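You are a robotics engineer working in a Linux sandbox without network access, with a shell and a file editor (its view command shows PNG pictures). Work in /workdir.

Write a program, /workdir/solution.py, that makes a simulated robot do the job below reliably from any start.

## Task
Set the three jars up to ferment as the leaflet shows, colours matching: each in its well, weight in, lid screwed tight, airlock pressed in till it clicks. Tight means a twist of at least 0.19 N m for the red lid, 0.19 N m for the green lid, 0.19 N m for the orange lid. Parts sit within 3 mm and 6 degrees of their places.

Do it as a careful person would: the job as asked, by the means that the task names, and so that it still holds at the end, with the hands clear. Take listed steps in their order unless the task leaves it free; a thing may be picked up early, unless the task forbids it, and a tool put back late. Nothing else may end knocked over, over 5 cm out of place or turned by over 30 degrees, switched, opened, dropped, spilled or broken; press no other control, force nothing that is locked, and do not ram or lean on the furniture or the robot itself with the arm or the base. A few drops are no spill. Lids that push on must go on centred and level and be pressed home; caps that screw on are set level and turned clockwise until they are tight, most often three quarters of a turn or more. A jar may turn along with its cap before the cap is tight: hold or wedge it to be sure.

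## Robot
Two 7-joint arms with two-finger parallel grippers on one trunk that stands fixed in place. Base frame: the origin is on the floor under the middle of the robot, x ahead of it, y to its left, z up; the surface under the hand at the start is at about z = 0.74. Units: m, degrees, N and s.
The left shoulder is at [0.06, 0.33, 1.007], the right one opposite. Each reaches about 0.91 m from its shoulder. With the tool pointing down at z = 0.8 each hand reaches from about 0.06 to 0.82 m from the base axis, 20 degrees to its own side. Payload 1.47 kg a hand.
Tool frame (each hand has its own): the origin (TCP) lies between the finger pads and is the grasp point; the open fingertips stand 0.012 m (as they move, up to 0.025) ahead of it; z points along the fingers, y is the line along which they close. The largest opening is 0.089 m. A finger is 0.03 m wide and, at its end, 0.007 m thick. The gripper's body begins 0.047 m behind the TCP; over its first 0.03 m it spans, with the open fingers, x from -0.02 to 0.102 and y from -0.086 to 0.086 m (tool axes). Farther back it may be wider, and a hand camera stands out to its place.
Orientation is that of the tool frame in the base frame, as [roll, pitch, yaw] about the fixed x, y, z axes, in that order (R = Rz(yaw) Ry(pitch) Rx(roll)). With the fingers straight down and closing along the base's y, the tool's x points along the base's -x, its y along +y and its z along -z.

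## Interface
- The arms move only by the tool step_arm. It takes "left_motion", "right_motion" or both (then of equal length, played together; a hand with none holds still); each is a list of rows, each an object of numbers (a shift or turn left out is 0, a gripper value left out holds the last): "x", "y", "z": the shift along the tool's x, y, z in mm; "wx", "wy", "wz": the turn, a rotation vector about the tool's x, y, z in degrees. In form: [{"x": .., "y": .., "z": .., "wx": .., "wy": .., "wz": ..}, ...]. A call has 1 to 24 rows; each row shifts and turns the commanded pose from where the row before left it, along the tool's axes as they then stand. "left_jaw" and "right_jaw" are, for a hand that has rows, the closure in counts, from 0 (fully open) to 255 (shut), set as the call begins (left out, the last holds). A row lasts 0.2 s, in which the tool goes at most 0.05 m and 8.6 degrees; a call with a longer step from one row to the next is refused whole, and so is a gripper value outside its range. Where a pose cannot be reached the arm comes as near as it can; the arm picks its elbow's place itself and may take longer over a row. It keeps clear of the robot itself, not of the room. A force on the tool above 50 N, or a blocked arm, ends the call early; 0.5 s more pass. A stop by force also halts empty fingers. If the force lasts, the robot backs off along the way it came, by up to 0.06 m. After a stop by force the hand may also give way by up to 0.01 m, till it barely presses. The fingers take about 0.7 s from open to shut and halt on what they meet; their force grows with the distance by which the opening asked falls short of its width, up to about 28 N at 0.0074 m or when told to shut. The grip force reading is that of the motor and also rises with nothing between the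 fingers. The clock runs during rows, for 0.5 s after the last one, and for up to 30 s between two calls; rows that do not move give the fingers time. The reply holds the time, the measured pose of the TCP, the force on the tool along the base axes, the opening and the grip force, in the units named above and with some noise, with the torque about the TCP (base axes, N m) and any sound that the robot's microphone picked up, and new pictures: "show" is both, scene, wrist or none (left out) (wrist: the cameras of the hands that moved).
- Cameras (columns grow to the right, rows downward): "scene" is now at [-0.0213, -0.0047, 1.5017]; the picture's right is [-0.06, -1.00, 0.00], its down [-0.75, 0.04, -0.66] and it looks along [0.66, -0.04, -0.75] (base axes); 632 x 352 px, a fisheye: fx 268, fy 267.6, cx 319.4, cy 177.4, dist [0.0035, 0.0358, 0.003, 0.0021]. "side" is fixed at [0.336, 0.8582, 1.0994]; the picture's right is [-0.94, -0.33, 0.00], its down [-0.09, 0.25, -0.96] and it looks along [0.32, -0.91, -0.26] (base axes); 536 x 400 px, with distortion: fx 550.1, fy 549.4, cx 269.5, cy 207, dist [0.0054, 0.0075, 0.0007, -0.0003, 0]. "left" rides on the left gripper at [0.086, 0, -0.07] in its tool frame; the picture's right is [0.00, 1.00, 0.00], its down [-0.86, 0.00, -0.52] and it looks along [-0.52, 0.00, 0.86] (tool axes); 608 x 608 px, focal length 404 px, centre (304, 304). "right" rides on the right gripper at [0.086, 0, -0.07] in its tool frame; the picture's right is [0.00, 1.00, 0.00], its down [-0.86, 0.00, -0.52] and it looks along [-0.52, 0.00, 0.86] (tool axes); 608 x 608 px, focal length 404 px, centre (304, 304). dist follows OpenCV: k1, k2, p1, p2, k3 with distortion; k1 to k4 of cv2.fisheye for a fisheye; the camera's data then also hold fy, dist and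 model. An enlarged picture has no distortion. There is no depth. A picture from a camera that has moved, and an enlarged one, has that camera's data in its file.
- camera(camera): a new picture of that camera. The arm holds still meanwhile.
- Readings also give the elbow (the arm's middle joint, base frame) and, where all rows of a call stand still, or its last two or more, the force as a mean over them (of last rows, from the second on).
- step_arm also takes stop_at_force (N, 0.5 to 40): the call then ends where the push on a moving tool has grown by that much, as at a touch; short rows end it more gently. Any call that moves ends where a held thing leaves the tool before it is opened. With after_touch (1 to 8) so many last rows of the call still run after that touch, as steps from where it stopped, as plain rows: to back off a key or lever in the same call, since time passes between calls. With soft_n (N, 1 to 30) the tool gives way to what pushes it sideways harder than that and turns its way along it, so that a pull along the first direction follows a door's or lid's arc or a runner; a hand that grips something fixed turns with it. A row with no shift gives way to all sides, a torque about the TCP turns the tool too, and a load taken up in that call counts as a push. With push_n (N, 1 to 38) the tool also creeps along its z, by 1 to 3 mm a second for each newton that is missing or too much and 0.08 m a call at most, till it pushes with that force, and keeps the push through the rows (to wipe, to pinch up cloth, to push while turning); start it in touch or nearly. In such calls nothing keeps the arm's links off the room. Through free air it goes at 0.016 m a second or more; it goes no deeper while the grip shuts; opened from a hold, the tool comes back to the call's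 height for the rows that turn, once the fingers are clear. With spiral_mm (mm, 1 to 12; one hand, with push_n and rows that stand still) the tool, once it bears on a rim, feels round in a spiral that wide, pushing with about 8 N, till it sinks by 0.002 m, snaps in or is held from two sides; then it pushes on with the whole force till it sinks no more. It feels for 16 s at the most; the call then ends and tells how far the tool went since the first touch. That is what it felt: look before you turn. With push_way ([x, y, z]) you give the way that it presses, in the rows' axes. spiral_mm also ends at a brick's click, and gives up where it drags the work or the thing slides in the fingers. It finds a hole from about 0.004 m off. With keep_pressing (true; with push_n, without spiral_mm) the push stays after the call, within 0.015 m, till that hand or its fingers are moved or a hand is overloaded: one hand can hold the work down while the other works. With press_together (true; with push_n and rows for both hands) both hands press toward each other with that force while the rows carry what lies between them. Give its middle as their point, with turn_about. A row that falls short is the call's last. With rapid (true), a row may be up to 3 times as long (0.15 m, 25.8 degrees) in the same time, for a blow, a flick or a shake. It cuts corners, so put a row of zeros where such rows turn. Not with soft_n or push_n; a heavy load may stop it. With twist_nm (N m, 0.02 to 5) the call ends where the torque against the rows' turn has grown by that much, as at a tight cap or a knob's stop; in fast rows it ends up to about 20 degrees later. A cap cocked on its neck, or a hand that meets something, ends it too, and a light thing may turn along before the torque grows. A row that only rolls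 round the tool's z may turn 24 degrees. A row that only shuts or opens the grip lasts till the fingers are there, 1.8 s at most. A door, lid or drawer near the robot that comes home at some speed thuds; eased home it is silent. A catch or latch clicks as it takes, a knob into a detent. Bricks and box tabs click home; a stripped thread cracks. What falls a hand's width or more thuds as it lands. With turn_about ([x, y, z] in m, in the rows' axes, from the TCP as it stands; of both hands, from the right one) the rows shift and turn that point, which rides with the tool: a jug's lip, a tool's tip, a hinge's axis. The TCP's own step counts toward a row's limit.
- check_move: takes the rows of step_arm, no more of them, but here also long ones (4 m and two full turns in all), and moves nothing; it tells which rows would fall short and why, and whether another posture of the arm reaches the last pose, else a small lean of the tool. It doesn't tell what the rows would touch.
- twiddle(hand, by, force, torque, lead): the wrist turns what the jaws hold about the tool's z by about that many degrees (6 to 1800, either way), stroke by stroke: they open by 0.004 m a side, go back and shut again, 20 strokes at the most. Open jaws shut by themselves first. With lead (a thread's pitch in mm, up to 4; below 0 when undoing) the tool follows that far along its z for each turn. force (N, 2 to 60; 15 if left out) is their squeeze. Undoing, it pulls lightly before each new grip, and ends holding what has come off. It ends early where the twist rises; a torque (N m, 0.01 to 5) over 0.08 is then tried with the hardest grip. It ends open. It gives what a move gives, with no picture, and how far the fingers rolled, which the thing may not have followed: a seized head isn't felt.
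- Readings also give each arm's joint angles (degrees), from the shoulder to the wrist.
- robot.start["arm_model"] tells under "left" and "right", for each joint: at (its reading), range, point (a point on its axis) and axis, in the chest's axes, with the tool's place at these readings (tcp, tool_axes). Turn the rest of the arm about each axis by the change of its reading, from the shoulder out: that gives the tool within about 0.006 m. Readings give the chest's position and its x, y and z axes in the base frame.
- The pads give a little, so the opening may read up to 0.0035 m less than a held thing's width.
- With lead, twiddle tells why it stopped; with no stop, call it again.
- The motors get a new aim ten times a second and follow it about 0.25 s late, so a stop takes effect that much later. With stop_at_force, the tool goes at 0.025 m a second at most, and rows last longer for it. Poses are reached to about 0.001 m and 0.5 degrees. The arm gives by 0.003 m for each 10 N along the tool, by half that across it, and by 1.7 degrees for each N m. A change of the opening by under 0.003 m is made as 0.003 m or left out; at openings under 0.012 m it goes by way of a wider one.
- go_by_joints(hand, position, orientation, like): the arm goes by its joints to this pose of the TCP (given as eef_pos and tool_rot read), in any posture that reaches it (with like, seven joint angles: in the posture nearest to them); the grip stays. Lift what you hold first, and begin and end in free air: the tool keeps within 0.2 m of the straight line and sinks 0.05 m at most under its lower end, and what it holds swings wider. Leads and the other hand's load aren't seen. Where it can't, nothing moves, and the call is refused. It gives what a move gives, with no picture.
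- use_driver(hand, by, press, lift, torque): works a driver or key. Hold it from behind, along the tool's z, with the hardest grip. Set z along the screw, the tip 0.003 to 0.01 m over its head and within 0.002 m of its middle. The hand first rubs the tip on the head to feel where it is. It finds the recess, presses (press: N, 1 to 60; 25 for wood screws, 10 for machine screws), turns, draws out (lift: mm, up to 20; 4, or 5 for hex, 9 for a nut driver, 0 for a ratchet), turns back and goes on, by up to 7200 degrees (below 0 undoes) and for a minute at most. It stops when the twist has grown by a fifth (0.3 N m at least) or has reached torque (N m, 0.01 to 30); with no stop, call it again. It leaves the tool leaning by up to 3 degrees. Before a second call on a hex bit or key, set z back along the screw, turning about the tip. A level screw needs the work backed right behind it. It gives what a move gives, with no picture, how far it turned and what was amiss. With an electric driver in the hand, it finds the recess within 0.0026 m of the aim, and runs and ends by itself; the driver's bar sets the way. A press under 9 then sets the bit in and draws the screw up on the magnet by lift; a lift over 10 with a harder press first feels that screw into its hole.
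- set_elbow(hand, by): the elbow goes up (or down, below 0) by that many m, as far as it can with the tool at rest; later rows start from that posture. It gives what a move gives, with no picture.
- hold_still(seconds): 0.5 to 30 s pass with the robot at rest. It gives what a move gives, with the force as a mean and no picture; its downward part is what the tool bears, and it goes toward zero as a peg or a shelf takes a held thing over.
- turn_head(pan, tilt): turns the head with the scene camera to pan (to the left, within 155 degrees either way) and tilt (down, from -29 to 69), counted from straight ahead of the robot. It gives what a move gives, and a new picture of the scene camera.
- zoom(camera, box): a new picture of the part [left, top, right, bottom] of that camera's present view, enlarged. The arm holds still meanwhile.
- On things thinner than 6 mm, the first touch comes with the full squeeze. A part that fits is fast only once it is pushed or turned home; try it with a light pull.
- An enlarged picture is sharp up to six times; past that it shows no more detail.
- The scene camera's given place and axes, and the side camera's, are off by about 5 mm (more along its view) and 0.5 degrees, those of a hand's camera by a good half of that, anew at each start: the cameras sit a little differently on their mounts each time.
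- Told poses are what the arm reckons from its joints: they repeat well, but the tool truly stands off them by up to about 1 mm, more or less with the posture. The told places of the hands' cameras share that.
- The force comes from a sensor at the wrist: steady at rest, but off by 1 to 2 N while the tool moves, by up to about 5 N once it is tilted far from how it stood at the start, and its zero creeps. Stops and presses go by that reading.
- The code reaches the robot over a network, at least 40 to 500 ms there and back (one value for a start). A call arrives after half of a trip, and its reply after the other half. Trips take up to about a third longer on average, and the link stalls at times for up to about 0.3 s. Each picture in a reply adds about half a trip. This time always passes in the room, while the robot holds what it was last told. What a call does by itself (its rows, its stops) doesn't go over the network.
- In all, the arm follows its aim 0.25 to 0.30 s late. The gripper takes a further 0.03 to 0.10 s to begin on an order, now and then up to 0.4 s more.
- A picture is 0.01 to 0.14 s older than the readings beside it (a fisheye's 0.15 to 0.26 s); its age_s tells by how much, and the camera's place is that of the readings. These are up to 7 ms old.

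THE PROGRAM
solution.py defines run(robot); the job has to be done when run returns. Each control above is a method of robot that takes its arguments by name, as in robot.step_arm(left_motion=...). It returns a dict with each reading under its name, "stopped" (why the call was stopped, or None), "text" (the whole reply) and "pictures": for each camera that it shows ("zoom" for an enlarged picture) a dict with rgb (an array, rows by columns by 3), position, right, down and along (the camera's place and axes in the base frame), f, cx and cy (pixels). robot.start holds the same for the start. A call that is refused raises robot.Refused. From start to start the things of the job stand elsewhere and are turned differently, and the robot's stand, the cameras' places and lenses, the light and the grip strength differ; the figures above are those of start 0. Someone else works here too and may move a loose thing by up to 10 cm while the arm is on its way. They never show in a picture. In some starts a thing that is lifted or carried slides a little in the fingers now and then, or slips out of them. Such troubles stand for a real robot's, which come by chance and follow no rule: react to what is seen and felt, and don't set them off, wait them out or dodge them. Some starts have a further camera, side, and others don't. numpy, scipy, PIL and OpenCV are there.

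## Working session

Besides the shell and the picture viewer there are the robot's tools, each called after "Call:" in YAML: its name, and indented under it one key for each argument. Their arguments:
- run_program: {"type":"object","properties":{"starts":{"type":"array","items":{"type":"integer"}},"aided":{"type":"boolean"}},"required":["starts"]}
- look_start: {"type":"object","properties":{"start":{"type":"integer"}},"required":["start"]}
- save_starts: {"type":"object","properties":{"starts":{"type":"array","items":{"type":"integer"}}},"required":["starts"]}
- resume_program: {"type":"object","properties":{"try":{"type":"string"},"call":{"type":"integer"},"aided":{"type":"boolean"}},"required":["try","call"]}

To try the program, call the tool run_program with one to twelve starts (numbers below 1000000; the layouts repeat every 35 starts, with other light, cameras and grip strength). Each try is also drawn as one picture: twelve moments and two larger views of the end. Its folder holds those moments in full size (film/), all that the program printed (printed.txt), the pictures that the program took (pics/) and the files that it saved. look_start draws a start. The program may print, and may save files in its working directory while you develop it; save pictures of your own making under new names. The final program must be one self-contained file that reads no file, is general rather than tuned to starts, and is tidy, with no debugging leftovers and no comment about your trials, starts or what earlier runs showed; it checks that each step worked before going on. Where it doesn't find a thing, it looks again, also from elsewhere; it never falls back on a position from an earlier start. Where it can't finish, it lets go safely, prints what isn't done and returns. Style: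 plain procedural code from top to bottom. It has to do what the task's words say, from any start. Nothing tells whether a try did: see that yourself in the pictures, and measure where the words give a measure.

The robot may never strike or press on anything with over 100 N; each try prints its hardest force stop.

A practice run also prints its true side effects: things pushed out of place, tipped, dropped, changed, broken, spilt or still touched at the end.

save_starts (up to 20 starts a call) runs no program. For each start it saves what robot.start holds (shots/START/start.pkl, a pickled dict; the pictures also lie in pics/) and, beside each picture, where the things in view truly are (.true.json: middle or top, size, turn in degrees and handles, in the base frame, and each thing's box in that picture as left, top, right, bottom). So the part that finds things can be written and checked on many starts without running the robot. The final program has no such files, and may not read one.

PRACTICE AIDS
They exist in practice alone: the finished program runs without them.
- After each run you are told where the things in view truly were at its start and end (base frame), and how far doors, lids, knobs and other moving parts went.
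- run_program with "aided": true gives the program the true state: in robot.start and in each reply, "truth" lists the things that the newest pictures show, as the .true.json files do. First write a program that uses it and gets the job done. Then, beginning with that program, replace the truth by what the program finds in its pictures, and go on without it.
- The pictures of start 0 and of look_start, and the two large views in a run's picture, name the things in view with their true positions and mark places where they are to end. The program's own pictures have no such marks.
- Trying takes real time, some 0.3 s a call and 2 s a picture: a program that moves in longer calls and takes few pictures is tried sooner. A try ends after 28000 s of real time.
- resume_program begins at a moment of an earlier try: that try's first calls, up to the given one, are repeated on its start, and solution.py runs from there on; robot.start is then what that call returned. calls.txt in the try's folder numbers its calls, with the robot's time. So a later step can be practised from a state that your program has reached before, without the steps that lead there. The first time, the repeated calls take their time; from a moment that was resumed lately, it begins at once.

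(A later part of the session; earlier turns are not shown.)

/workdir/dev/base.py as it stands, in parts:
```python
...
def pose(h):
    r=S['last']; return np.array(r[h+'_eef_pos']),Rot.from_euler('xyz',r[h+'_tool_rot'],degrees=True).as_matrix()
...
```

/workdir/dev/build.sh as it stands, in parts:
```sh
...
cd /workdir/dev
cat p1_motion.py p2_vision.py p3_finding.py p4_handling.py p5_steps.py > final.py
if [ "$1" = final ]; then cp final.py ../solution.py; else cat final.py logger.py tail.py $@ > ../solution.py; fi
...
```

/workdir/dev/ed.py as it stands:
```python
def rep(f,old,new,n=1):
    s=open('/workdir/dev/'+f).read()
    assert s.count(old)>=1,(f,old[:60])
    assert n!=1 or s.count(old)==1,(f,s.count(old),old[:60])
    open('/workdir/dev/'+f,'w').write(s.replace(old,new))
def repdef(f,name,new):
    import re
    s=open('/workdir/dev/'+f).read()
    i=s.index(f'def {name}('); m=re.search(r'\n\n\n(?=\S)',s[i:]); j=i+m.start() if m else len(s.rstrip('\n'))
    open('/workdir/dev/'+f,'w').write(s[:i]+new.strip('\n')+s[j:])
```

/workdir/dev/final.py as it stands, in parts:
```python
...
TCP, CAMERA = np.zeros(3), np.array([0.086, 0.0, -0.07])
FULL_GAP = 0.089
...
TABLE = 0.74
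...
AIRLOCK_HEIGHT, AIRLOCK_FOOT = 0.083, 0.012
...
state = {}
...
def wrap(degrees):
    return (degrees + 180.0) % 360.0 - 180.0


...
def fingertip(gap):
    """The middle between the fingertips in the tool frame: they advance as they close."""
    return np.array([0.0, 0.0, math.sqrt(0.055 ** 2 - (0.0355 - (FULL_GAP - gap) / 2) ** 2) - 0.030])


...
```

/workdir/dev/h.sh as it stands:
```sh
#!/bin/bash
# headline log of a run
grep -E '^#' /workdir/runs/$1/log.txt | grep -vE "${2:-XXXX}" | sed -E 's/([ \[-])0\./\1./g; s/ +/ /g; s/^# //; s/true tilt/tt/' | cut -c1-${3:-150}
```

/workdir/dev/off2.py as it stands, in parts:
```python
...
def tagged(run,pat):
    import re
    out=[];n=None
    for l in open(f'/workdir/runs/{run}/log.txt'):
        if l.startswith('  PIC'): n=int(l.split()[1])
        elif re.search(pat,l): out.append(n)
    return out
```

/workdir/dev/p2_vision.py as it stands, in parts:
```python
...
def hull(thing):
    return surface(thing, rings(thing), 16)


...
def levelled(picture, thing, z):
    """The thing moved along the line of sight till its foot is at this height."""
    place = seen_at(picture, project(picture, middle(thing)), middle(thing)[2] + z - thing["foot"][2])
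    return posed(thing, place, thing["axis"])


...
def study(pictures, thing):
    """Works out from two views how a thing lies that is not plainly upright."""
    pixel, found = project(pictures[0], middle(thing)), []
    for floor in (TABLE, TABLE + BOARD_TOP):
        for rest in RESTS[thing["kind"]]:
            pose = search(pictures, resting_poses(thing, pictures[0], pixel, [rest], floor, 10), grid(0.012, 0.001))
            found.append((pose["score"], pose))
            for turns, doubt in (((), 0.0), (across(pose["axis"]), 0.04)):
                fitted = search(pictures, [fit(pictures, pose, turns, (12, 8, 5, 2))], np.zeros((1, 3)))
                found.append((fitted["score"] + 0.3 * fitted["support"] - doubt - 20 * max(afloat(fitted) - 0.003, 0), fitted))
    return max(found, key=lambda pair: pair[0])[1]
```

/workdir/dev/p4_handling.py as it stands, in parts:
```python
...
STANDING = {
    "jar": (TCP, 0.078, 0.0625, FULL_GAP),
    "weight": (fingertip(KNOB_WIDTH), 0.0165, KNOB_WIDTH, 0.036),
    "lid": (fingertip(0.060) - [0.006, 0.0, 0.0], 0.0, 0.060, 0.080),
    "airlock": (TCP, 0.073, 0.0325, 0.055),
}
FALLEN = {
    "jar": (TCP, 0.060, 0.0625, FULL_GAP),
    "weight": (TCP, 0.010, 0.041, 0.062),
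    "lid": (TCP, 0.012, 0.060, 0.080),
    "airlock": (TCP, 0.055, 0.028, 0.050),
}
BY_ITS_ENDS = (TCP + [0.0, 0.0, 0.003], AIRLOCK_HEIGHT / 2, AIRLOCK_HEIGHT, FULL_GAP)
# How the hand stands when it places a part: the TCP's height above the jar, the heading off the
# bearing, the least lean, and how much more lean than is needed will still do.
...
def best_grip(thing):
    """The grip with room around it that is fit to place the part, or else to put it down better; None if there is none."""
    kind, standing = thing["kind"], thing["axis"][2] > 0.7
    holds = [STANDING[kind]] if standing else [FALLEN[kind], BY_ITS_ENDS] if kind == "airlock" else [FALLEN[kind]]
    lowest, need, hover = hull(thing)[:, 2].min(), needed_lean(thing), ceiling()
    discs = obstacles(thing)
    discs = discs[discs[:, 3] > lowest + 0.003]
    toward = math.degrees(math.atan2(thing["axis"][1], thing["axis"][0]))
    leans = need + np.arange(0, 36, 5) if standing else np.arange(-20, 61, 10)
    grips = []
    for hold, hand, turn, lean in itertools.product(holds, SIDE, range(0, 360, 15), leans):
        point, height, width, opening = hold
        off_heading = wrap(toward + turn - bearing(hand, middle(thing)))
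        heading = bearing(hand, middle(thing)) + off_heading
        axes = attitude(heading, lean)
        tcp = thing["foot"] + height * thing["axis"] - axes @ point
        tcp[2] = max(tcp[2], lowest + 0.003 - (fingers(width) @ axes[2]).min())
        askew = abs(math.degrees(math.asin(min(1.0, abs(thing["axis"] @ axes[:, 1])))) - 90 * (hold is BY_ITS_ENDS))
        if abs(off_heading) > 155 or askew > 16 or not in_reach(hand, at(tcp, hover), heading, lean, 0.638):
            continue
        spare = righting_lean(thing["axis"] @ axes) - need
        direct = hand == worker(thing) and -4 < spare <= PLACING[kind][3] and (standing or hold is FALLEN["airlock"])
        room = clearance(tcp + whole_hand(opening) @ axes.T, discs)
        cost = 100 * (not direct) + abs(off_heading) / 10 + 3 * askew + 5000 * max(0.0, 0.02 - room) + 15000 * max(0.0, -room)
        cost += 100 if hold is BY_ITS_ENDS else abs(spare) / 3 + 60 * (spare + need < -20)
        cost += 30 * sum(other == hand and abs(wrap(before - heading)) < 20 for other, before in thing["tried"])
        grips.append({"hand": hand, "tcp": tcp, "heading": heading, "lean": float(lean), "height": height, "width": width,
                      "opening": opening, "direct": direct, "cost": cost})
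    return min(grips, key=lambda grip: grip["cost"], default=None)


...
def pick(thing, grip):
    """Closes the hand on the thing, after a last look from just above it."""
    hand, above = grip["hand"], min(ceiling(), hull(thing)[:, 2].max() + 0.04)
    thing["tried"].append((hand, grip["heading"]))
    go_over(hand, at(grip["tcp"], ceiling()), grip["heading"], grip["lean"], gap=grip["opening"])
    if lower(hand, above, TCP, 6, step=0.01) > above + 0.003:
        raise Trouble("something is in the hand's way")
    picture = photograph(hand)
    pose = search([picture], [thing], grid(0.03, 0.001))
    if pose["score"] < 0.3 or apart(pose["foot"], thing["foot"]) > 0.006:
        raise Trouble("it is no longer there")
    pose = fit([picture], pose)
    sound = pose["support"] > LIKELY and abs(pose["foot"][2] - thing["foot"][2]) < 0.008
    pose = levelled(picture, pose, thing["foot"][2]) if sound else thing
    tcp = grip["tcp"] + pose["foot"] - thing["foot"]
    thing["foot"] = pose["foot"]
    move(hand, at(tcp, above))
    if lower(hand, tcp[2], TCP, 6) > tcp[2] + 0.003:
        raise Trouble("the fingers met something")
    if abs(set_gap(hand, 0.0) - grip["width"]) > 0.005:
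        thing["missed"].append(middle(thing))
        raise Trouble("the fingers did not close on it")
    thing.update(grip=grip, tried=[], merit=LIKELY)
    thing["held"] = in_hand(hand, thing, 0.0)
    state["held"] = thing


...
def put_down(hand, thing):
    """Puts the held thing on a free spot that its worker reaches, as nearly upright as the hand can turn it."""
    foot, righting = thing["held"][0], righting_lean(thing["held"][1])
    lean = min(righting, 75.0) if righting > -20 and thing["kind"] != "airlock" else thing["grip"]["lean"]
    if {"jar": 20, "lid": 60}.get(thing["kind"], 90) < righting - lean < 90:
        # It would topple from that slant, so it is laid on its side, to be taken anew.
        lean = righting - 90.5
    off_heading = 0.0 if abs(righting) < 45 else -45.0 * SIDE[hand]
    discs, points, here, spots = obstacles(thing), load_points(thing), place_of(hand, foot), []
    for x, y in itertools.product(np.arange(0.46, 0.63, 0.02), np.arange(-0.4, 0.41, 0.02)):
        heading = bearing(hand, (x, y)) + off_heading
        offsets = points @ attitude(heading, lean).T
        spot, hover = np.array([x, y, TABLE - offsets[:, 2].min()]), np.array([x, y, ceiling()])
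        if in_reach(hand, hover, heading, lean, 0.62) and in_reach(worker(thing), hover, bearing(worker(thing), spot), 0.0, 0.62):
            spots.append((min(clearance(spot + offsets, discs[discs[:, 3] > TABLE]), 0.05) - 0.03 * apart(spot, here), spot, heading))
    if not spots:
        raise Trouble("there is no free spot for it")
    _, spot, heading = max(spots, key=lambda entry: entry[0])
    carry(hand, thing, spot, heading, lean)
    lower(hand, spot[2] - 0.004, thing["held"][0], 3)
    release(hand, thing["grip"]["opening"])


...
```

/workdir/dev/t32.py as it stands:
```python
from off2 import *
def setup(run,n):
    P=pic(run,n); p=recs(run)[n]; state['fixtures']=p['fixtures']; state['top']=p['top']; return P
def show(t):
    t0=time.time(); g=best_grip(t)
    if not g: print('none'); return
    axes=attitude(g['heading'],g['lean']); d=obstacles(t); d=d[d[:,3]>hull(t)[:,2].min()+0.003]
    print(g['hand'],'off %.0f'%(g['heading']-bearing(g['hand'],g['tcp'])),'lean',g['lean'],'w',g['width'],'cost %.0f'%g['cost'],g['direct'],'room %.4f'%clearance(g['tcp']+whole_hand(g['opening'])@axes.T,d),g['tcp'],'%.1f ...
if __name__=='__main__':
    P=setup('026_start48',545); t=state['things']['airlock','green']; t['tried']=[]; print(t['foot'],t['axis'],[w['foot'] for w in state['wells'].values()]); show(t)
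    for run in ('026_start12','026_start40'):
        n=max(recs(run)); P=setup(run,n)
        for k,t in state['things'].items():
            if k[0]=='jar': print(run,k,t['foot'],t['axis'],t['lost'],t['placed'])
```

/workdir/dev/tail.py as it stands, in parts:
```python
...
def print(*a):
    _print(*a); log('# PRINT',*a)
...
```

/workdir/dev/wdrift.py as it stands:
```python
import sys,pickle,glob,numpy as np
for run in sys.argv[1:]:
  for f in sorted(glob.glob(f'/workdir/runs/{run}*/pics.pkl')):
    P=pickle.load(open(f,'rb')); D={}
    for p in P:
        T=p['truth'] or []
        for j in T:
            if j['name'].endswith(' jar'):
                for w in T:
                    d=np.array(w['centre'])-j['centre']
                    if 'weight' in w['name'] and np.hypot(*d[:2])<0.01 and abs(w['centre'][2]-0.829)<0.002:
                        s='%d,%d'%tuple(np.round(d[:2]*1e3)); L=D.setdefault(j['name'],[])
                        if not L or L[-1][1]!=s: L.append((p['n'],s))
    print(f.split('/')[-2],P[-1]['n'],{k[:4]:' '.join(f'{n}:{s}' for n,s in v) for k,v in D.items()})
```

View /workdir/dev/m.png

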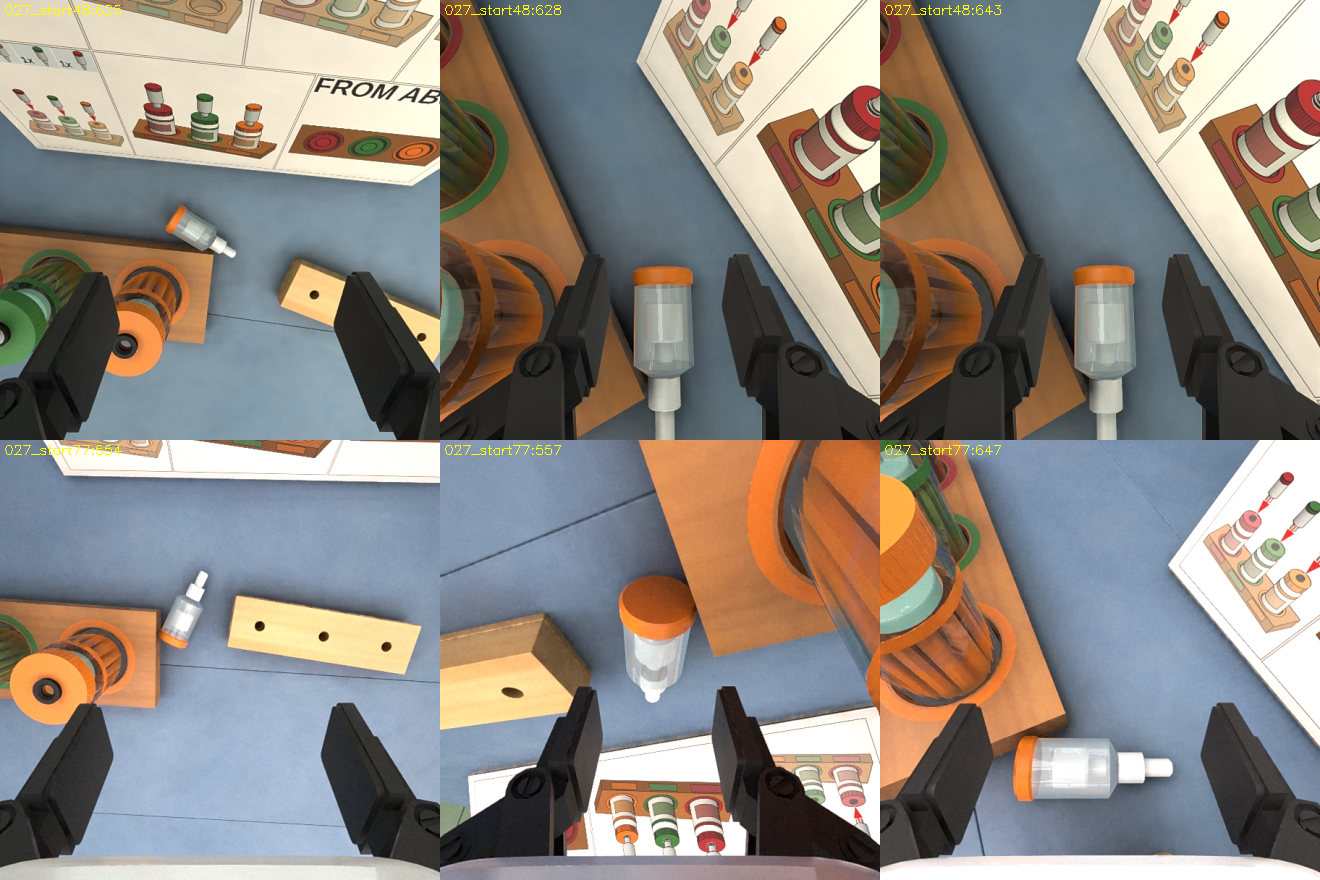

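```bash
cd /workdir/dev; ./h.sh 027_start50 'survey|mount|RECOVER|^# study' | grep -B8 -A3 'did not get through' | head -60; grep -B5 'did not get through' ../runs/027_start50/log.txt | cut -c1-330 | head -30
```

```text
LOOK weight_is_in True green weight [ .7209 -.0482 .818 ] tilt .0 sc .88 sup 1.00 err [ .9 -.2 . ] tt 0 z .818
LOOK weight_is_in False orange
locate right True orange weight [.4809 .1839 .74 ] tilt .0 sc .89 sup 1.00 err [-.1 .9 -. ] tt 0 z .74
grip orange weight right off -6 lean 0 cost 1 direct
picked orange weight [.4808 .1836 .74 ] tilt .0 sc .89 sup 1.00 err [-.2 .6 -. ] tt 0 z .74
inspect [ 1. . 40.4] lean -.2 best .78 err [-.4 .2 -.6] tt 0 z .79
FORCED DROP tumble orange weight
PRINT The orange weight: it slipped out of the fingers.
PRINT The orange weight: the right arm did not get through: out of reach.
PRINT The orange weight: the right arm did not get through: out of reach.
PRINT The orange weight: the right arm did not get through: out of reach.
LOOK weight_is_in False orange
locate right True orange weight [.4786 .1868 .74 ] tilt .0 sc .88 sup 1.00 err [ .6 .8 -. ] tt 0 z .74
grip orange weight right off -6 lean 0 cost 1 direct
# PRINT The orange weight: it slipped out of the fingers.
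# RECOVER
172 303.0 r 0.485 0.1883 0.8504 | 179.9 10.2 45.2 F -0.3 0.3 -0.1 T -0.04 -0.05 0.02 g 0.0 q 41 69 34 30 -29 94 12
173 304.9 r 0.485 0.1883 0.8504 | 179.8 10.2 45.2 F -0.2 0.3 -0.1 T -0.04 -0.04 0.01 g 0.0041 q 41 69 34 30 -29 94 12
174 306.2 r 0.4845 0.1861 0.8686 | 180.0 10.3 44.9 F -0.1 0.4 0.1 T -0.05 -0.03 0.01 g 0.0041 q 45 68 22 26 -18 97 9 right hand out of reach, approached as far as the arm can: row 2 (row 2: the arm is stretched; short by 0.019 m and 0.0 degrees)
# PRINT The orange weight: the right arm did not get through: out of reach.
# RECOVER
175 307.5 r 0.4842 0.1862 0.8683 | -179.9 10.3 44.9 F -0.3 0.3 0.0 T -0.04 -0.05 0.01 g 0.0041 q 45 68 22 26 -18 97 9
176 308.6 r 0.4833 0.1854 0.8776 | -179.9 10.3 45.0 F -0.2 0.3 0.1 T -0.03 -0.05 0.0 g 0.0041 q 46 67 17 25 -14 98 8 right hand out of reach, approached as far as the arm can: row 1 (row 1: the arm is stretched; short by 0.01 m and 0.0 degrees)
# PRINT The orange weight: the right arm did not get through: out of reach.
# RECOVER
177 310.0 r 0.4833 0.1852 0.8771 | -179.9 10.3 44.9 F 0.0 0.3 0.0 T -0.04 -0.02 -0.01 g 0.0041 q 46 67 17 25 -14 98 8
178 311.1 r 0.482 0.1844 0.8878 | -179.9 10.2 45.0 F -0.2 0.2 0.4 T -0.02 -0.05 0.01 g 0.0041 q 47 69 16 20 -13 101 8 right hand out of reach, approached as far as the arm can: row 1 (row 1: the arm is stretched; short by 0.004 m and 0.0 degrees)
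# PRINT The orange weight: the right arm did not get through: out of reach.
```

```bash
cd /workdir/dev; ./h.sh 027_start40 'mount|RECOVER' | sed -n '1,100p' | grep -E 'jar|green weight|inspect' | head -70; python3 wdrift.py 027
```

```text
survey green weight [.5701 .089 .74 ] tilt .0 sc .89 sup .00 err [8.1 1. . ] tt 0 z .74 
survey orange jar [.6848 .1873 .74 ] tilt .0 sc .68 sup .00 err [8.8 1.3 . ] tt 0 z .74 
survey green jar [.7244 .3317 .74 ] tilt .0 sc .71 sup .00 err [10.4 3.7 . ] tt 0 z .74 
survey red jar [.8777 .2214 .74 ] tilt .0 sc .72 sup .00 err [11.7 3.4 . ] tt 0 z .74 
LOOK jar_is_set False orange
locate left True orange jar [.6752 .1839 .74 ] tilt .0 sc .76 sup .61 err [-.8 -2.1 . ] tt 0 z .74
grip orange jar left off -2 lean 22 cost 0 direct
picked orange jar [.6752 .1841 .74 ] tilt .0 sc .76 sup .61 err [-.8 -1.9 . ] tt 0 z .74
inspect [-29.9 .6 72.7] lean 22.0 best .52 err [ .4 -1.6 -.4] tt 0 z .791
inspect [-31.4 .4 75.1] lean 20.3 best .47 err [-2.2 -.1 -2.5] tt 0 z .79
LOOK jar_is_set False orange
locate left False orange jar [ .6837 -.1558 .7458] tilt .2 sc .76 sup .61 err [-1.3 -1. -2.2] tt 0 z .748
PRINT The orange jar: it is nowhere to be seen.
LOOK jar_is_set True orange jar [ .6836 -.1572 .748 ] tilt .0 sc .76 sup .61 err [-1.4 -2.2 . ] tt 0 z .748
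LOOK jar_is_set False green
locate left True green jar [.7139 .3257 .74 ] tilt .0 sc .72 sup .58 err [-.1 -2.3 . ] tt 0 z .74
grip green jar left off 0 lean 15 cost 0 direct
picked green jar [.7139 .3256 .74 ] tilt .0 sc .72 sup .58 err [ .9 -1.4 . ] tt 0 z .74
inspect [-20.5 .4 75.3] lean 14.9 best .52 err [-.1 -1.3 -.4] tt 0 z .79
inspect [-20.5 .4 75.3] lean 14.9 best .48 err [-1.7 -1.1 -.7] tt 0 z .79
LOOK jar_is_set True green jar [ .6852 -.0518 .748 ] tilt .0 sc .72 sup .58 err [-.8 -1.8 . ] tt 0 z .748
LOOK jar_is_set False red
locate left True red jar [.8659 .2156 .74 ] tilt .0 sc .71 sup .74 err [-.1 -2.4 . ] tt 0 z .74
grip red jar left off -7 lean 30 cost 6 direct
picked red jar [.8659 .2156 .74 ] tilt .0 sc .71 sup .74 err [-.1 -1.4 . ] tt 0 z .74
inspect [-39.8 .5 67.9] lean 29.9 best .57 err [-.1 -1.8 -1. ] tt 0 z .792
inspect [-39.8 .5 67.9] lean 29.9 best .47 err [-. -1.3 .2] tt 0 z .789
LOOK jar_is_set True red jar [.6857 .0527 .748 ] tilt .0 sc .71 sup .74 err [-.3 -2.3 . ] tt 0 z .748
inspect [-1. .5 41.1] lean -.1 best .79 err [-.7 -1.2 -.5] tt 0 z .79
inspect [-.5 .6 41.1] lean .2 best .78 err [-1. -1. -.8] tt 1 z .79
inspect [-.5 .6 41.1] lean .2 best .71 err [-1.1 -1. .9] tt 1 z .866
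locate right True green weight [.5624 .0894 .74 ] tilt .0 sc .91 sup 1.00 err [.4 1.4 . ] tt 0 z .74
grip green weight right off -10 lean 0 cost 1 direct
PRINT The green weight: it is no longer there.
locate right True green weight [.5716 .157 .74 ] tilt .0 sc .91 sup 1.00 err [-.4 1. -. ] tt 0 z .74
grip green weight left off 4 lean 0 cost 100 RELAY
picked green weight [.5722 .1544 .74 ] tilt .0 sc .91 sup 1.00 err [ .2 -.6 -. ] tt 0 z .74
inspect [-.7 .5 41.3] lean -.0 best .79 err [-.9 -1.4 -.7] tt 0 z .79
put down green weight [.4604 .2009 .741 ] tilt .2 sc .91 sup 1.00 err [-.6 -1.1 1. ] tt 0 z .74
locate right True green weight [.4617 .202 .74 ] tilt .0 sc .90 sup 1.00 err [ .7 -. . ] tt 0 z .74
grip green weight right off 7 lean 0 cost 1 direct
picked green weight [.4607 .2019 .74 ] tilt .0 sc .90 sup 1.00 err [ 1.7 -1.1 . ] tt 0 z .74
inspect [-.6 .1 40.8] lean -.2 best .76 err [-.5 -.6 -.4] tt 0 z .79
PRINT The green weight: it slipped out of the fingers.
locate right True green weight [.5114 .1102 .74 ] tilt .0 sc .63 sup .71 err [-3.6 -1.8 -6. ] tt 22 z .738
grip green weight right off -14 lean 0 cost 65 direct
PRINT The green weight: the fingers did not close on it.
locate right True green weight [.5153 .1116 .74 ] tilt .0 sc .66 sup .73 err [-4.7 .6 -5. ] tt 18 z .738
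grip green weight right off -44 lean 0 cost 68 direct
picked green weight [.5145 .1109 .74 ] tilt .0 sc .66 sup .73 err [-8.5 -1.1 -5. ] tt 16 z .739
inspect [-1.5 . 44.4] lean .1 best .80 err [-8.5 -.6 -5. ] tt 16 z .8
inspect [-1.5 . 44.4] lean .1 best .56 err [-7.4 -3.5 -4.7] tt 16 z .865
inspect [-1.5 . 44.4] lean .1 best .52 err [-8.2 -3.1 -4.5] tt 15 z .861
inspect [-1.5 . 44.4] lean .1 best .56 err [-7.8 -3.3 -3.8] tt 15 z .861
PRINT The green weight: it does not go into its place.
inspect [-1.5 . 44.4] lean .1 best .52 err [-8.4 -3.6 -4.5] tt 14 z .866
put down green weight [ .5008 -.0402 .7393] tilt .2 sc .66 sup .73 err [-8.2 -5.2 -.7] tt 0 z .74
locate right True green weight [ .5091 -.0344 .74 ] tilt .0 sc .91 sup .99 err [.1 .6 . ] tt 0 z .74
grip green weight right off -3 lean 0 cost 0 direct
picked green weight [ .5088 -.0347 .74 ] tilt .0 sc .91 sup .99 err [-.2 .3 . ] tt 0 z .74
inspect [-.3 -. 41.2] lean -.1 best .79 err [-.1 .1 -.4] tt 0 z .79
inspect [-.3 -. 41.2] lean -.1 best .54 err [ .2 -.3 -.4] tt 0 z .866
LOOK weight_is_in True green weight [ .6859 -.0481 .818 ] tilt .0 sc .91 sup .99 err [-.1 -.1 . ] tt 0 z .818
inspect [-. .1 41.3] lean -.1 best .79 err [-.1 -.9 -.4] tt 0 z .791
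027_start12 782 {'beet': '224:1,1 515:0,1 594:1,1 639:1,0 661:0,0', 'bean': '284:3,1 295:1,-1 306:1,1 439:1,2 460:2,2 515:1,0 594:2,0 698:1,1', 'carr': '329:0,0 515:1,0 594:-1,-2'}
027_start35 647 {'beet': '153:0,-2 164:-2,-2 175:0,-2 246:-1,-2', 'bean': '200:0,0 297:1,0 418:0,1 486:0,0 593:0,1', 'carr': '224:0,1 486:0,0 612:-1,0'}
027_start40 743 {'beet': '176:2,-2 187:-1,-3 198:1,0 458:0,-1 526:0,0 603:1,0 645:0,-1 743:0,0', 'bean': '336:0,1 603:1,1', 'carr': '359:0,2 370:1,1 526:1,0 603:0,-1 743:0,0'}
027_start43 691 {'beet': '136:1,0 630:2,0 691:1,0', 'bean': '177:-1,2 188:0,2 199:1,3 208:1,4 219:-1,1 352:0,1 442:0,2 512:-1,2 630:-1,1', 'carr': '259:1,-1 442:0,-1 512:1,-2 550:1,-1 630:1,-2'}
027_start48 715 {'beet': '135:0,-1 401:1,-1 517:0,-1 541:0,0', 'bean': '175:-1,2 186:0,1 326:-1,1 346:0,1 401:-1,0 478:0,0 634:-1,0', 'carr': '228:1,2 239:0,0'}
027_start49 664 {'beet': '149:1,0 294:0,0 463:1,0 530:0,0', 'bean': '189:1,0 369:0,1 463:1,1 554:0,1', 'carr': '212:1,1 294:1,0 554:0,0 590:0,-1 609:0,0 664:0,-1'}
027_start50 666 {'beet': '131:1,1 390:0,1 518:1,1 646:1,0', 'bean': '156:0,1 288:1,0 542:0,0', 'carr': '218:1,0 390:2,-1 457:2,0 646:1,0'}
027_start53 682 {'beet': '158:0,0 425:0,-1 494:-1,-1 621:-1,0 682:0,0', 'bean': '194:1,1 295:1,0 425:1,1', 'carr': '218:0,-1 295:0,0 556:1,0 640:-1,0 682:-1,1'}
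027_start77 653 {'beet': '118:2,3 129:0,0 428:-1,0 510:0,0', 'bean': '173:1,0 529:2,0', 'carr': '196:1,1 428:1,0 465:1,1'}
027_start89 779 {'beet': '165:-1,-1 176:-1,0 419:-1,1 629:0,1 699:-1,0', 'bean': '200:0,1 491:2,-3 582:2,-2', 'carr': '223:1,1 582:1,0 699:1,1'}
```

```bash
cd /workdir/dev; cat wdrift.py; awk '$1+0>=448 && $1+0<=492 || /^#/ && f {print} $1+0==448{f=1} $1+0==492{exit}' ../runs/027_start89/log.txt | cut -c1-170
```

```text
import sys,pickle,glob,numpy as np
for run in sys.argv[1:]:
  for f in sorted(glob.glob(f'/workdir/runs/{run}*/pics.pkl')):
    P=pickle.load(open(f,'rb')); D={}
    for p in P:
        T=p['truth'] or []
        for j in T:
            if j['name'].endswith(' jar'):
                for w in T:
                    d=np.array(w['centre'])-j['centre']
                    if 'weight' in w['name'] and np.hypot(*d[:2])<0.01 and abs(w['centre'][2]-0.829)<0.002:
                        s='%d,%d'%tuple(np.round(d[:2]*1e3)); L=D.setdefault(j['name'],[])
                        if not L or L[-1][1]!=s: L.append((p['n'],s))
    print(f.split('/')[-2],P[-1]['n'],{k[:4]:' '.join(f'{n}:{s}' for n,s in v) for k,v in D.items()})
448 799.7 r 0.7129 -0.039 0.8651 | 179.9 -3.8 68.4 F 0.6 -0.3 0.2 T 0.1 0.19 0.01 g 0.0605 q -135 -71 112 42 64 87 -62 hardest press of base, trunk or arm so far: 44 N
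449 800.8 r 0.7128 -0.0388 0.8649 | 179.8 -3.7 68.5 F -0.9 -1.0 4.5 T 0.07 0.19 -0.01 g 0.0605 q -135 -72 112 42 64 87 -62 hardest press of base, trunk or arm so far: 44 
450 804.4 r 0.7153 -0.0438 0.8643 | 179.6 -3.7 -21.1 F -1.5 0.9 6.2 T 0.02 0.39 0.03 g 0.0605 q -133 -75 105 40 67 88 28 hardest press of base, trunk or arm so far: 44 N
451 805.3 r 0.7156 -0.0441 0.8644 | 179.6 -3.5 -21.2 F -0.5 1.1 0.3 T 0.13 0.27 0.03 g 0.0605 q -134 -75 105 40 67 88 28 hardest press of base, trunk or arm so far: 44 N
452 806.8 r 0.7162 -0.0454 0.8648 | 179.9 -3.8 -21.3 F 1.1 -0.5 0.3 T 0.09 0.17 0.0 g 0.0739 q -133 -75 105 41 67 88 27 hardest press of base, trunk or arm so far: 44 N
453 809.7 r 0.7142 -0.0395 0.8647 | 179.8 -3.7 68.6 F 1.4 -0.4 0.0 T 0.05 0.2 0.0 g 0.0739 q -135 -72 112 42 65 87 -62 hardest press of base, trunk or arm so far: 44 N
454 hold_still hardest press of base, trunk or arm so far: 44 N
455 812.6 r 0.7138 -0.0386 0.8652 | 179.8 -3.8 68.4 F 0.4 -0.2 0.4 T 0.09 0.14 -0.01 g 0.0605 q -135 -72 112 42 65 87 -62 hardest press of base, trunk or arm so far: 44 N
456 813.6 r 0.7131 -0.0383 0.8651 | 179.4 -3.8 68.5 F 0.4 -0.5 4.2 T -0.04 0.09 -0.03 g 0.0605 q -134 -72 111 43 65 86 -63 hardest press of base, trunk or arm so far: 44 
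457 819.3 r 0.7151 -0.0452 0.8643 | 179.7 -4.0 -21.3 F 1.3 -0.4 6.1 T -0.22 0.38 0.02 g 0.0605 q -132 -75 104 42 67 88 27 hardest press of base, trunk or arm so far: 44 N
458 821.0 r 0.715 -0.0452 0.8644 | 179.7 -4.0 -21.4 F 1.7 -2.0 -0.1 T -0.07 0.2 0.02 g 0.0605 q -132 -75 104 42 67 88 27 hardest press of base, trunk or arm so far: 44 N
459 823.3 r 0.7159 -0.0451 0.8648 | -179.8 -3.8 -21.5 F 1.3 -0.2 0.0 T 0.03 0.21 0.0 g 0.0739 q -133 -75 104 42 67 88 27 hardest press of base, trunk or arm so far: 44 N
460 826.1 r 0.7133 -0.0386 0.8649 | -179.9 -3.7 68.8 F 1.4 -0.3 0.2 T 0.04 0.22 0.0 g 0.0739 q -135 -72 111 41 65 87 -62 hardest press of base, trunk or arm so far: 44 N
461 hold_still hardest press of base, trunk or arm so far: 44 N
462 829.0 r 0.713 -0.0378 0.865 | 180.0 -3.7 68.6 F 0.5 -0.3 0.3 T 0.03 0.17 0.0 g 0.0605 q -135 -72 111 41 65 87 -62 hardest press of base, trunk or arm so far: 44 N
463 830.1 r 0.7128 -0.0377 0.8649 | 179.9 -3.6 68.6 F -0.5 -0.8 4.3 T -0.02 0.2 -0.02 g 0.0605 q -135 -72 111 42 65 87 -62 hardest press of base, trunk or arm so far: 44 
464 833.9 r 0.716 -0.0444 0.8641 | 179.7 -3.9 -21.3 F 1.2 -0.3 4.9 T -0.08 0.3 0.03 g 0.0605 q -133 -75 104 41 67 88 27 hardest press of base, trunk or arm so far: 44 N
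465 835.6 r 0.716 -0.0445 0.8641 | 179.7 -3.9 -21.6 F 1.4 -0.7 0.1 T 0.05 0.15 0.0 g 0.0605 q -133 -75 104 41 67 88 28 hardest press of base, trunk or arm so far: 44 N
466 837.8 r 0.7157 -0.0445 0.8652 | 179.7 -3.9 -21.5 F 1.3 -0.7 0.1 T 0.12 0.22 0.0 g 0.0739 q -133 -75 104 41 67 88 28 hardest press of base, trunk or arm so far: 44 N
467 840.9 r 0.7141 -0.0388 0.8639 | -180.0 -3.8 68.4 F 1.0 -0.6 -0.3 T 0.08 0.15 0.01 g 0.0739 q -135 -72 111 41 66 87 -62 hardest press of base, trunk or arm so far: 44 
468 hold_still hardest press of base, trunk or arm so far: 44 N
469 844.0 r 0.7136 -0.0379 0.8649 | 179.9 -3.9 68.4 F 0.2 -0.3 -0.2 T 0.07 0.12 -0.01 g 0.0605 q -135 -72 111 41 66 87 -62 hardest press of base, trunk or arm so far: 44 
470 845.0 r 0.7129 -0.038 0.865 | 179.6 -4.0 68.6 F 0.9 0.5 4.0 T 0.07 0.03 0.01 g 0.0605 q -134 -72 110 43 66 86 -63 hardest press of base, trunk or arm so far: 44 N
471 848.7 r 0.7142 -0.0442 0.8641 | 179.3 -3.9 -11.6 F -0.2 -0.1 1.2 T -0.01 0.34 -0.05 g 0.0605 q -132 -75 104 43 67 87 17 hardest press of base, trunk or arm so far: 44
472 849.6 r 0.7157 -0.0453 0.8643 | 179.7 -3.7 -11.8 F -0.7 -1.7 -0.1 T -0.15 0.35 -0.05 g 0.0605 q -132 -75 104 42 67 88 17 hardest press of base, trunk or arm so far: 4
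473 851.0 r 0.7166 -0.0441 0.8652 | -179.7 -4.1 -11.8 F 1.3 -0.6 0.1 T 0.1 0.21 0.0 g 0.0737 q -132 -74 104 44 68 87 17 hardest press of base, trunk or arm so far: 44 N
474 853.5 r 0.7152 -0.0397 0.8648 | 179.9 -4.0 48.8 F 1.3 -0.1 0.0 T 0.03 0.21 -0.01 g 0.0733 q -133 -72 109 44 67 86 -44 hardest press of base, trunk or arm so far: 44 N
475 hold_still hardest press of base, trunk or arm so far: 44 N
476 856.3 r 0.7143 -0.0391 0.8657 | -180.0 -4.3 48.8 F 0.4 1.2 2.2 T 0.1 0.15 0.0 g 0.0601 q -133 -72 109 45 67 86 -44 hardest press of base, trunk or arm so far: 44 N
477 857.8 r 0.7149 -0.0383 0.8656 | 179.8 -4.3 48.9 F -3.2 0.5 14.2 T 0.05 0.35 -0.03 g 0.0601 q -133 -72 109 45 67 86 -44 hardest press of base, trunk or arm so far: 44 
478 858.9 r 0.7133 -0.0379 0.8645 | 179.9 -4.2 46.0 F -3.0 1.8 13.9 T 0.16 0.39 0.15 g 0.0596 q -132 -72 108 46 67 85 -41 hardest press of base, trunk or arm so far: 44 N
479 859.9 r 0.7138 -0.0386 0.8643 | 179.9 -4.3 42.1 F 1.9 1.7 13.6 T 0.17 0.37 0.16 g 0.0596 q -132 -72 108 46 67 85 -37 hardest press of base, trunk or arm so far: 44 N
480 861.0 r 0.7139 -0.0389 0.8639 | 179.8 -4.4 38.8 F 0.8 0.1 15.1 T 0.15 0.37 0.22 g 0.0596 q -131 -72 108 47 67 85 -34 hardest press of base, trunk or arm so far: 44 N
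481 862.1 r 0.7142 -0.0391 0.8638 | 179.8 -4.2 35.4 F -0.1 -0.2 15.1 T 0.19 0.31 0.26 g 0.0596 q -131 -73 107 46 67 85 -31 hardest press of base, trunk or arm so far: 44 
482 863.4 r 0.7143 -0.0401 0.8638 | 179.8 -4.6 31.5 F 4.1 1.0 14.7 T 0.08 0.35 0.15 g 0.0596 q -130 -72 107 48 67 84 -28 hardest press of base, trunk or arm so far: 44 N
483 864.4 r 0.7147 -0.0401 0.8637 | 179.9 -4.4 28.1 F -0.5 -1.2 14.7 T 0.06 0.28 0.28 g 0.0596 q -131 -73 107 47 67 85 -24 hardest press of base, trunk or arm so far: 44 
484 865.6 r 0.7148 -0.0405 0.8636 | -180.0 -4.5 24.8 F 3.0 0.4 14.4 T 0.1 0.24 0.21 g 0.0596 q -130 -73 106 47 68 85 -21 hardest press of base, trunk or arm so far: 44 N
485 866.7 r 0.715 -0.0413 0.8635 | 179.9 -4.4 21.5 F -0.2 -1.0 15.8 T 0.0 0.31 0.28 g 0.0596 q -131 -73 106 47 68 85 -17 hardest press of base, trunk or arm so far: 44 N
486 867.8 r 0.7152 -0.0419 0.8637 | 179.9 -4.5 17.6 F 2.8 -0.1 14.4 T 0.0 0.28 0.27 g 0.0596 q -130 -73 106 47 68 85 -13 hardest press of base, trunk or arm so far: 44 N
487 870.3 r 0.7161 -0.0427 0.8641 | -179.9 -4.0 17.4 F 0.8 -0.1 -2.5 T 0.14 0.2 0.0 g 0.0596 q -131 -73 106 46 68 86 -13 hardest press of base, trunk or arm so far: 44 N
# tighten True [0.18, 0.18, 0.23, 0.27, 0.16, 0.29, 0.22, 0.29, 0.28] F [ 1.3  0.  14.2]
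488 872.6 r 0.7164 -0.0422 0.865 | -179.9 -4.0 17.9 F 1.0 -0.4 0.0 T 0.07 0.17 0.0 g 0.0796 q -132 -73 106 45 67 86 -13 hardest press of base, trunk or arm so far: 44 N
489 873.8 r 0.7164 -0.0419 0.9094 | -179.9 -4.0 17.9 F 1.2 -0.5 -0.1 T 0.09 0.19 0.0 g 0.0796 q -136 -71 106 37 66 91 -10 hardest press of base, trunk or arm so far: 44 N
490 875.2 r 0.6478 -0.0708 0.9112 | 179.9 -12.3 23.5 F 1.1 -0.5 0.0 T 0.09 0.17 0.01 g 0.0796 q -104 -61 97 88 68 73 -34 hardest press of base, trunk or arm so far: 44 N
# LOOK lid_is_tight True green lid [ 0.711  -0.0431  0.8423] tilt 0.4 sc 0.84 sup 1.00 err [ 0.1 -0.1 -1.7] true tilt 0 z 0.844
492 876.7 r 0.6335 -0.1649 0.9079 | -180.0 -12.4 16.3 F 1.3 -0.1 -0.2 T 0.04 0.21 -0.01 g 0.0796 q -102 -59 94 101 67 70 -38 hardest press of base, trunk or arm so far: 4
```

```bash
cd /workdir/runs; for d in 0*; do [ -f $d/log.txt ] && grep -q 'hardest press' $d/log.txt && { echo "== $d"; grep -n 'hardest press' $d/log.txt | sed -E 's/^([0-9]+):.*so far: ([0-9]+) N.*/\1 \2/' | awk '$2!=p{print; p=$2}' | while read n f; do echo "line $n force $f"; head -$n $d/log.txt | grep -E '^#' | grep -v inspect | tail -2 | cut -c1-140; sed -n "$((n-1)),${n}p" $d/log.txt | cut -c1-260; done; }; done
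```

```text
== 026_start50
line 360 force 47
# grip red lid right off -74 lean -20 cost 154 RELAY
# picked red lid [ 0.5509 -0.3395  0.7596] tilt 180.0 sc 0.57 sup 0.39 err [-0.1 -0.5 -0.4] true tilt 180 z 0.74
241 433.0 r 0.5135 -0.3848 0.8233 | 179.8 -75.0 38.8 F -0.4 0.3 0.0 T 0.01 0.01 -0.11 g 0.06 q -102 88 67 120 -176 -19 70
242 436.0 r 0.5165 -0.3882 0.7839 | 175.4 -75.3 43.0 F -0.5 0.4 0.0 T 0.01 0.01 -0.14 g 0.06 q -100 90 58 116 -160 -20 46 the right wrist leant on something, up to 51 N hardest press of base, trunk or arm so far: 47 N stopped in row 12 (right hand): the arm wa
line 556 force 56
# grip red lid right off -27 lean -10 cost 152 RELAY
# picked red lid [ 0.5929 -0.3581  0.7596] tilt 180.0 sc 0.57 sup 0.37 err [-0.1 -1.1 -0.4] true tilt 180 z 0.74
381 723.9 r 0.5348 -0.403 0.8262 | 179.5 -75.1 37.4 F -1.0 0.5 -0.1 T 0.02 -0.02 -0.2 g 0.0603 q -75 58 33 127 -93 -47 0 hardest press of base, trunk or arm so far: 47 N
382 726.6 r 0.5361 -0.4041 0.7894 | 176.0 -75.0 40.9 F -0.5 0.1 0.0 T 0.0 0.01 -0.13 g 0.0603 q -74 65 31 123 -94 -46 -3 the right forearm leant on something, up to 56 N hardest press of base, trunk or arm so far: 56 N stopped in row 11 (right hand): the arm w
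== 026_start77
line 305 force 50
# grip green weight left off 20 lean -10 cost 145 RELAY
# picked green weight [0.5005 0.0689 0.7602] tilt 139.0 sc 0.80 sup 0.86 err [ 0.6  0.7 -0.1] true tilt 139 z 0.729
198 340.3 l 0.4972 0.1064 0.8196 | -178.7 -75.0 -73.7 F -0.3 0.1 -0.4 T -0.05 -0.02 0.06 g 0.0408 q -49 68 43 123 -103 -35 4
199 343.6 l 0.4974 0.1054 0.7998 | -178.4 -75.0 -74.3 F 0.2 -0.3 -0.6 T -0.06 -0.01 0.0 g 0.0408 q -47 71 41 121 -103 -36 2 the left wrist leant on something, up to 51 N hardest press of base, trunk or arm so far: 50 N stopped in row 10 (left hand): the arm wa
== 027_start89
line 383 force 44
# grip red lid right off 19 lean 30 cost 263 RELAY
# picked red lid [ 0.6503 -0.4362  0.7688] tilt 145.5 sc 0.78 sup 0.38 err [-0.1  0.2 -0.5] true tilt 147 z 0.733
260 449.4 r 0.5643 -0.3965 0.8657 | -179.5 -74.9 36.5 F 0.6 -0.7 -0.2 T 0.02 -0.02 -0.04 g 0.0616 q -110 98 69 137 -71 9 -41
261 453.4 r 0.5662 -0.3988 0.8029 | 175.8 -75.5 41.0 F 0.4 -0.4 -0.3 T 0.03 -0.04 -0.07 g 0.0616 q -110 105 62 133 -70 9 -52 the right forearm leant on something, up to 46 N hardest press of base, trunk or arm so far: 44 N stopped in row 17 (right hand): the a
```

```bash
cd /workdir/dev; python3 - <<'E'
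from ed import *
rep('p4_handling.py','''FALLEN = {
    "jar": (TCP, 0.060, 0.0625, FULL_GAP),
    "weight": (TCP, 0.010, 0.041, 0.062),
    "lid": (TCP, 0.012, 0.060, 0.080),
    "airlock": (TCP, 0.055, 0.028, 0.050),
}
BY_ITS_ENDS = (TCP + [0.0, 0.0, 0.003], AIRLOCK_HEIGHT / 2, AIRLOCK_HEIGHT, FULL_GAP)
''','''BY_ITS_BODY, BY_ITS_CAP = (TCP, 0.055, 0.028, 0.044), (TCP, 0.080, 0.0325, 0.046)
BY_ITS_NECK = (fingertip(0.016) - [0.0, 0.0, 0.008], 0.016, 0.016, 0.028)
BY_ITS_ENDS = (TCP + [0.0, 0.0, 0.003], AIRLOCK_HEIGHT / 2, AIRLOCK_HEIGHT, FULL_GAP)
FALLEN = {
    "jar": [(TCP, 0.060, 0.0625, FULL_GAP)],
    "weight": [(TCP, 0.010, 0.041, 0.062)],
    "lid": [(TCP, 0.012, 0.060, 0.080)],
    "airlock": [BY_ITS_BODY, BY_ITS_CAP, BY_ITS_NECK, BY_ITS_ENDS],
}
# The leans between which the camera and the wrist stay off the table when the fingers are at it.
LEAST_LEAN, MOST_LEAN = -30, 60
''')
rep('p4_handling.py','''    holds = [STANDING[kind]] if standing else [FALLEN[kind], BY_ITS_ENDS] if kind == "airlock" else [FALLEN[kind]]
''','''    holds = [STANDING[kind]] if standing else FALLEN[kind]
''')
rep('p4_handling.py','np.arange(-20, 61, 10)','np.arange(LEAST_LEAN, MOST_LEAN + 1, 10)')
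rep('p4_handling.py','(standing or hold is FALLEN["airlock"])','(standing or hold is BY_ITS_BODY)')
rep('p4_handling.py','''        cost += 30 * sum(other == hand and abs(wrap(before - heading)) < 20 for other, before in thing["tried"])
''','''        cost += 60 * sum(old["height"] == height and abs(wrap(old["heading"] - heading)) < 20 for old in thing["tried"])
''')
rep('p4_handling.py','thing["tried"].append((hand, grip["heading"]))','thing["tried"].append(grip)')
rep('p4_handling.py','lean = min(righting, 75.0) if righting > -20 and','lean = min(righting, MOST_LEAN) if righting > -20 and')
rep('p2_vision.py','''    return max(found, key=lambda pair: pair[0])[1]''','''    pose = max(found, key=lambda pair: pair[0])[1]
    return levelled(pictures[0], pose, pose["foot"][2] + max(0.0, TABLE - hull(pose)[:, 2].min()))''')
E
cat > t34.py <<'E'
from t32 import *
for run,n,c in (('026_start48',545,'green'),('027_start48',628,'orange'),('027_start77',557,'orange')):
    P=setup(run,n); t=state['things']['airlock',c]; t['tried']=[]; t['foot'][2]=0.754
    for k in range(4):
        print(run,end=' '); show(t); t['tried'].append(best_grip(t))
E
python3 t34.py; python3 - <<'E'
import sys; sys.path.insert(0,'/workdir/dev')
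from off2 import *
print(tagged('027_start89','LOOK lid_is_tight'),tagged('027_start12','LOOK lid_is_tight'))
E
./h.sh 027_start12 | grep -E 'tighten|LOOK lid'
```

```text
026_start48 right off 82 lean -30.0 w 0.028 cost 295 True room -0.0087 [ 0.6249 -0.1432  0.7721] 0.2s
026_start48 right off -7 lean 60.0 w 0.083 cost 296 False room 0.0023 [ 0.6247 -0.157   0.7633] 0.2s
026_start48 left off -24 lean 60.0 w 0.016 cost 347 False room -0.0012 [ 0.6254 -0.1683  0.7686] 0.2s
026_start48 right off 82 lean -30.0 w 0.028 cost 355 True room -0.0087 [ 0.6249 -0.1432  0.7721] 0.2s
027_start48 right off 57 lean 50.0 w 0.016 cost 241 False room 0.0006 [ 0.7628 -0.2318  0.773 ] 0.1s
027_start48 right off 57 lean 50.0 w 0.016 cost 301 False room 0.0006 [ 0.7628 -0.2318  0.773 ] 0.1s
027_start48 right off 67 lean 60.0 w 0.0325 cost 344 False room -0.0025 [ 0.7951 -0.162   0.7707] 0.1s
027_start48 right off 57 lean 50.0 w 0.016 cost 361 False room 0.0006 [ 0.7628 -0.2318  0.773 ] 0.1s
027_start77 right off 153 lean -20.0 w 0.028 cost 163 True room -0.0016 [ 0.7336 -0.2442  0.7715] 0.1s
027_start77 right off 154 lean -20.0 w 0.016 cost 204 False room 0.0054 [ 0.7648 -0.2556  0.7717] 0.1s
027_start77 right off 153 lean -20.0 w 0.028 cost 223 True room -0.0016 [ 0.7336 -0.2442  0.7715] 0.1s
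027_start77 right off 154 lean -20.0 w 0.016 cost 264 False room 0.0054 [ 0.7648 -0.2556  0.7717] 0.1s
[226, 245, 324, 351, 419, 421, 491, 493, 582] [332, 350, 439, 441, 515, 517, 594]
LOOK lid_is_tight False red
LOOK lid_is_tight False red
tighten True [.12, .22, .3, .32] F [-1.5 -1.5 15. ]
LOOK lid_is_tight True red lid [.6858 .0565 .8429] tilt .6 sc .84 sup 1.00 err [ .9 .6 -1.1] tt 0 z .844
LOOK lid_is_tight False green
tighten True [.16, .2, .19, .28, .29] F [ .2 .4 14.3]
LOOK lid_is_tight True green lid [ .6868 -.0488 .8432] tilt .5 sc .84 sup 1.00 err [ .9 .2 -.8] tt 0 z .844
LOOK lid_is_tight False orange
tighten True [.13, .15, .21, .2, .26, .22, .18, .28, .28] F [ .6 .6 14.5]
LOOK lid_is_tight True orange lid [ .6861 -.1551 .843 ] tilt .5 sc .79 sup 1.00 err [ .2 -.1 -1. ] tt 0 z .844
```

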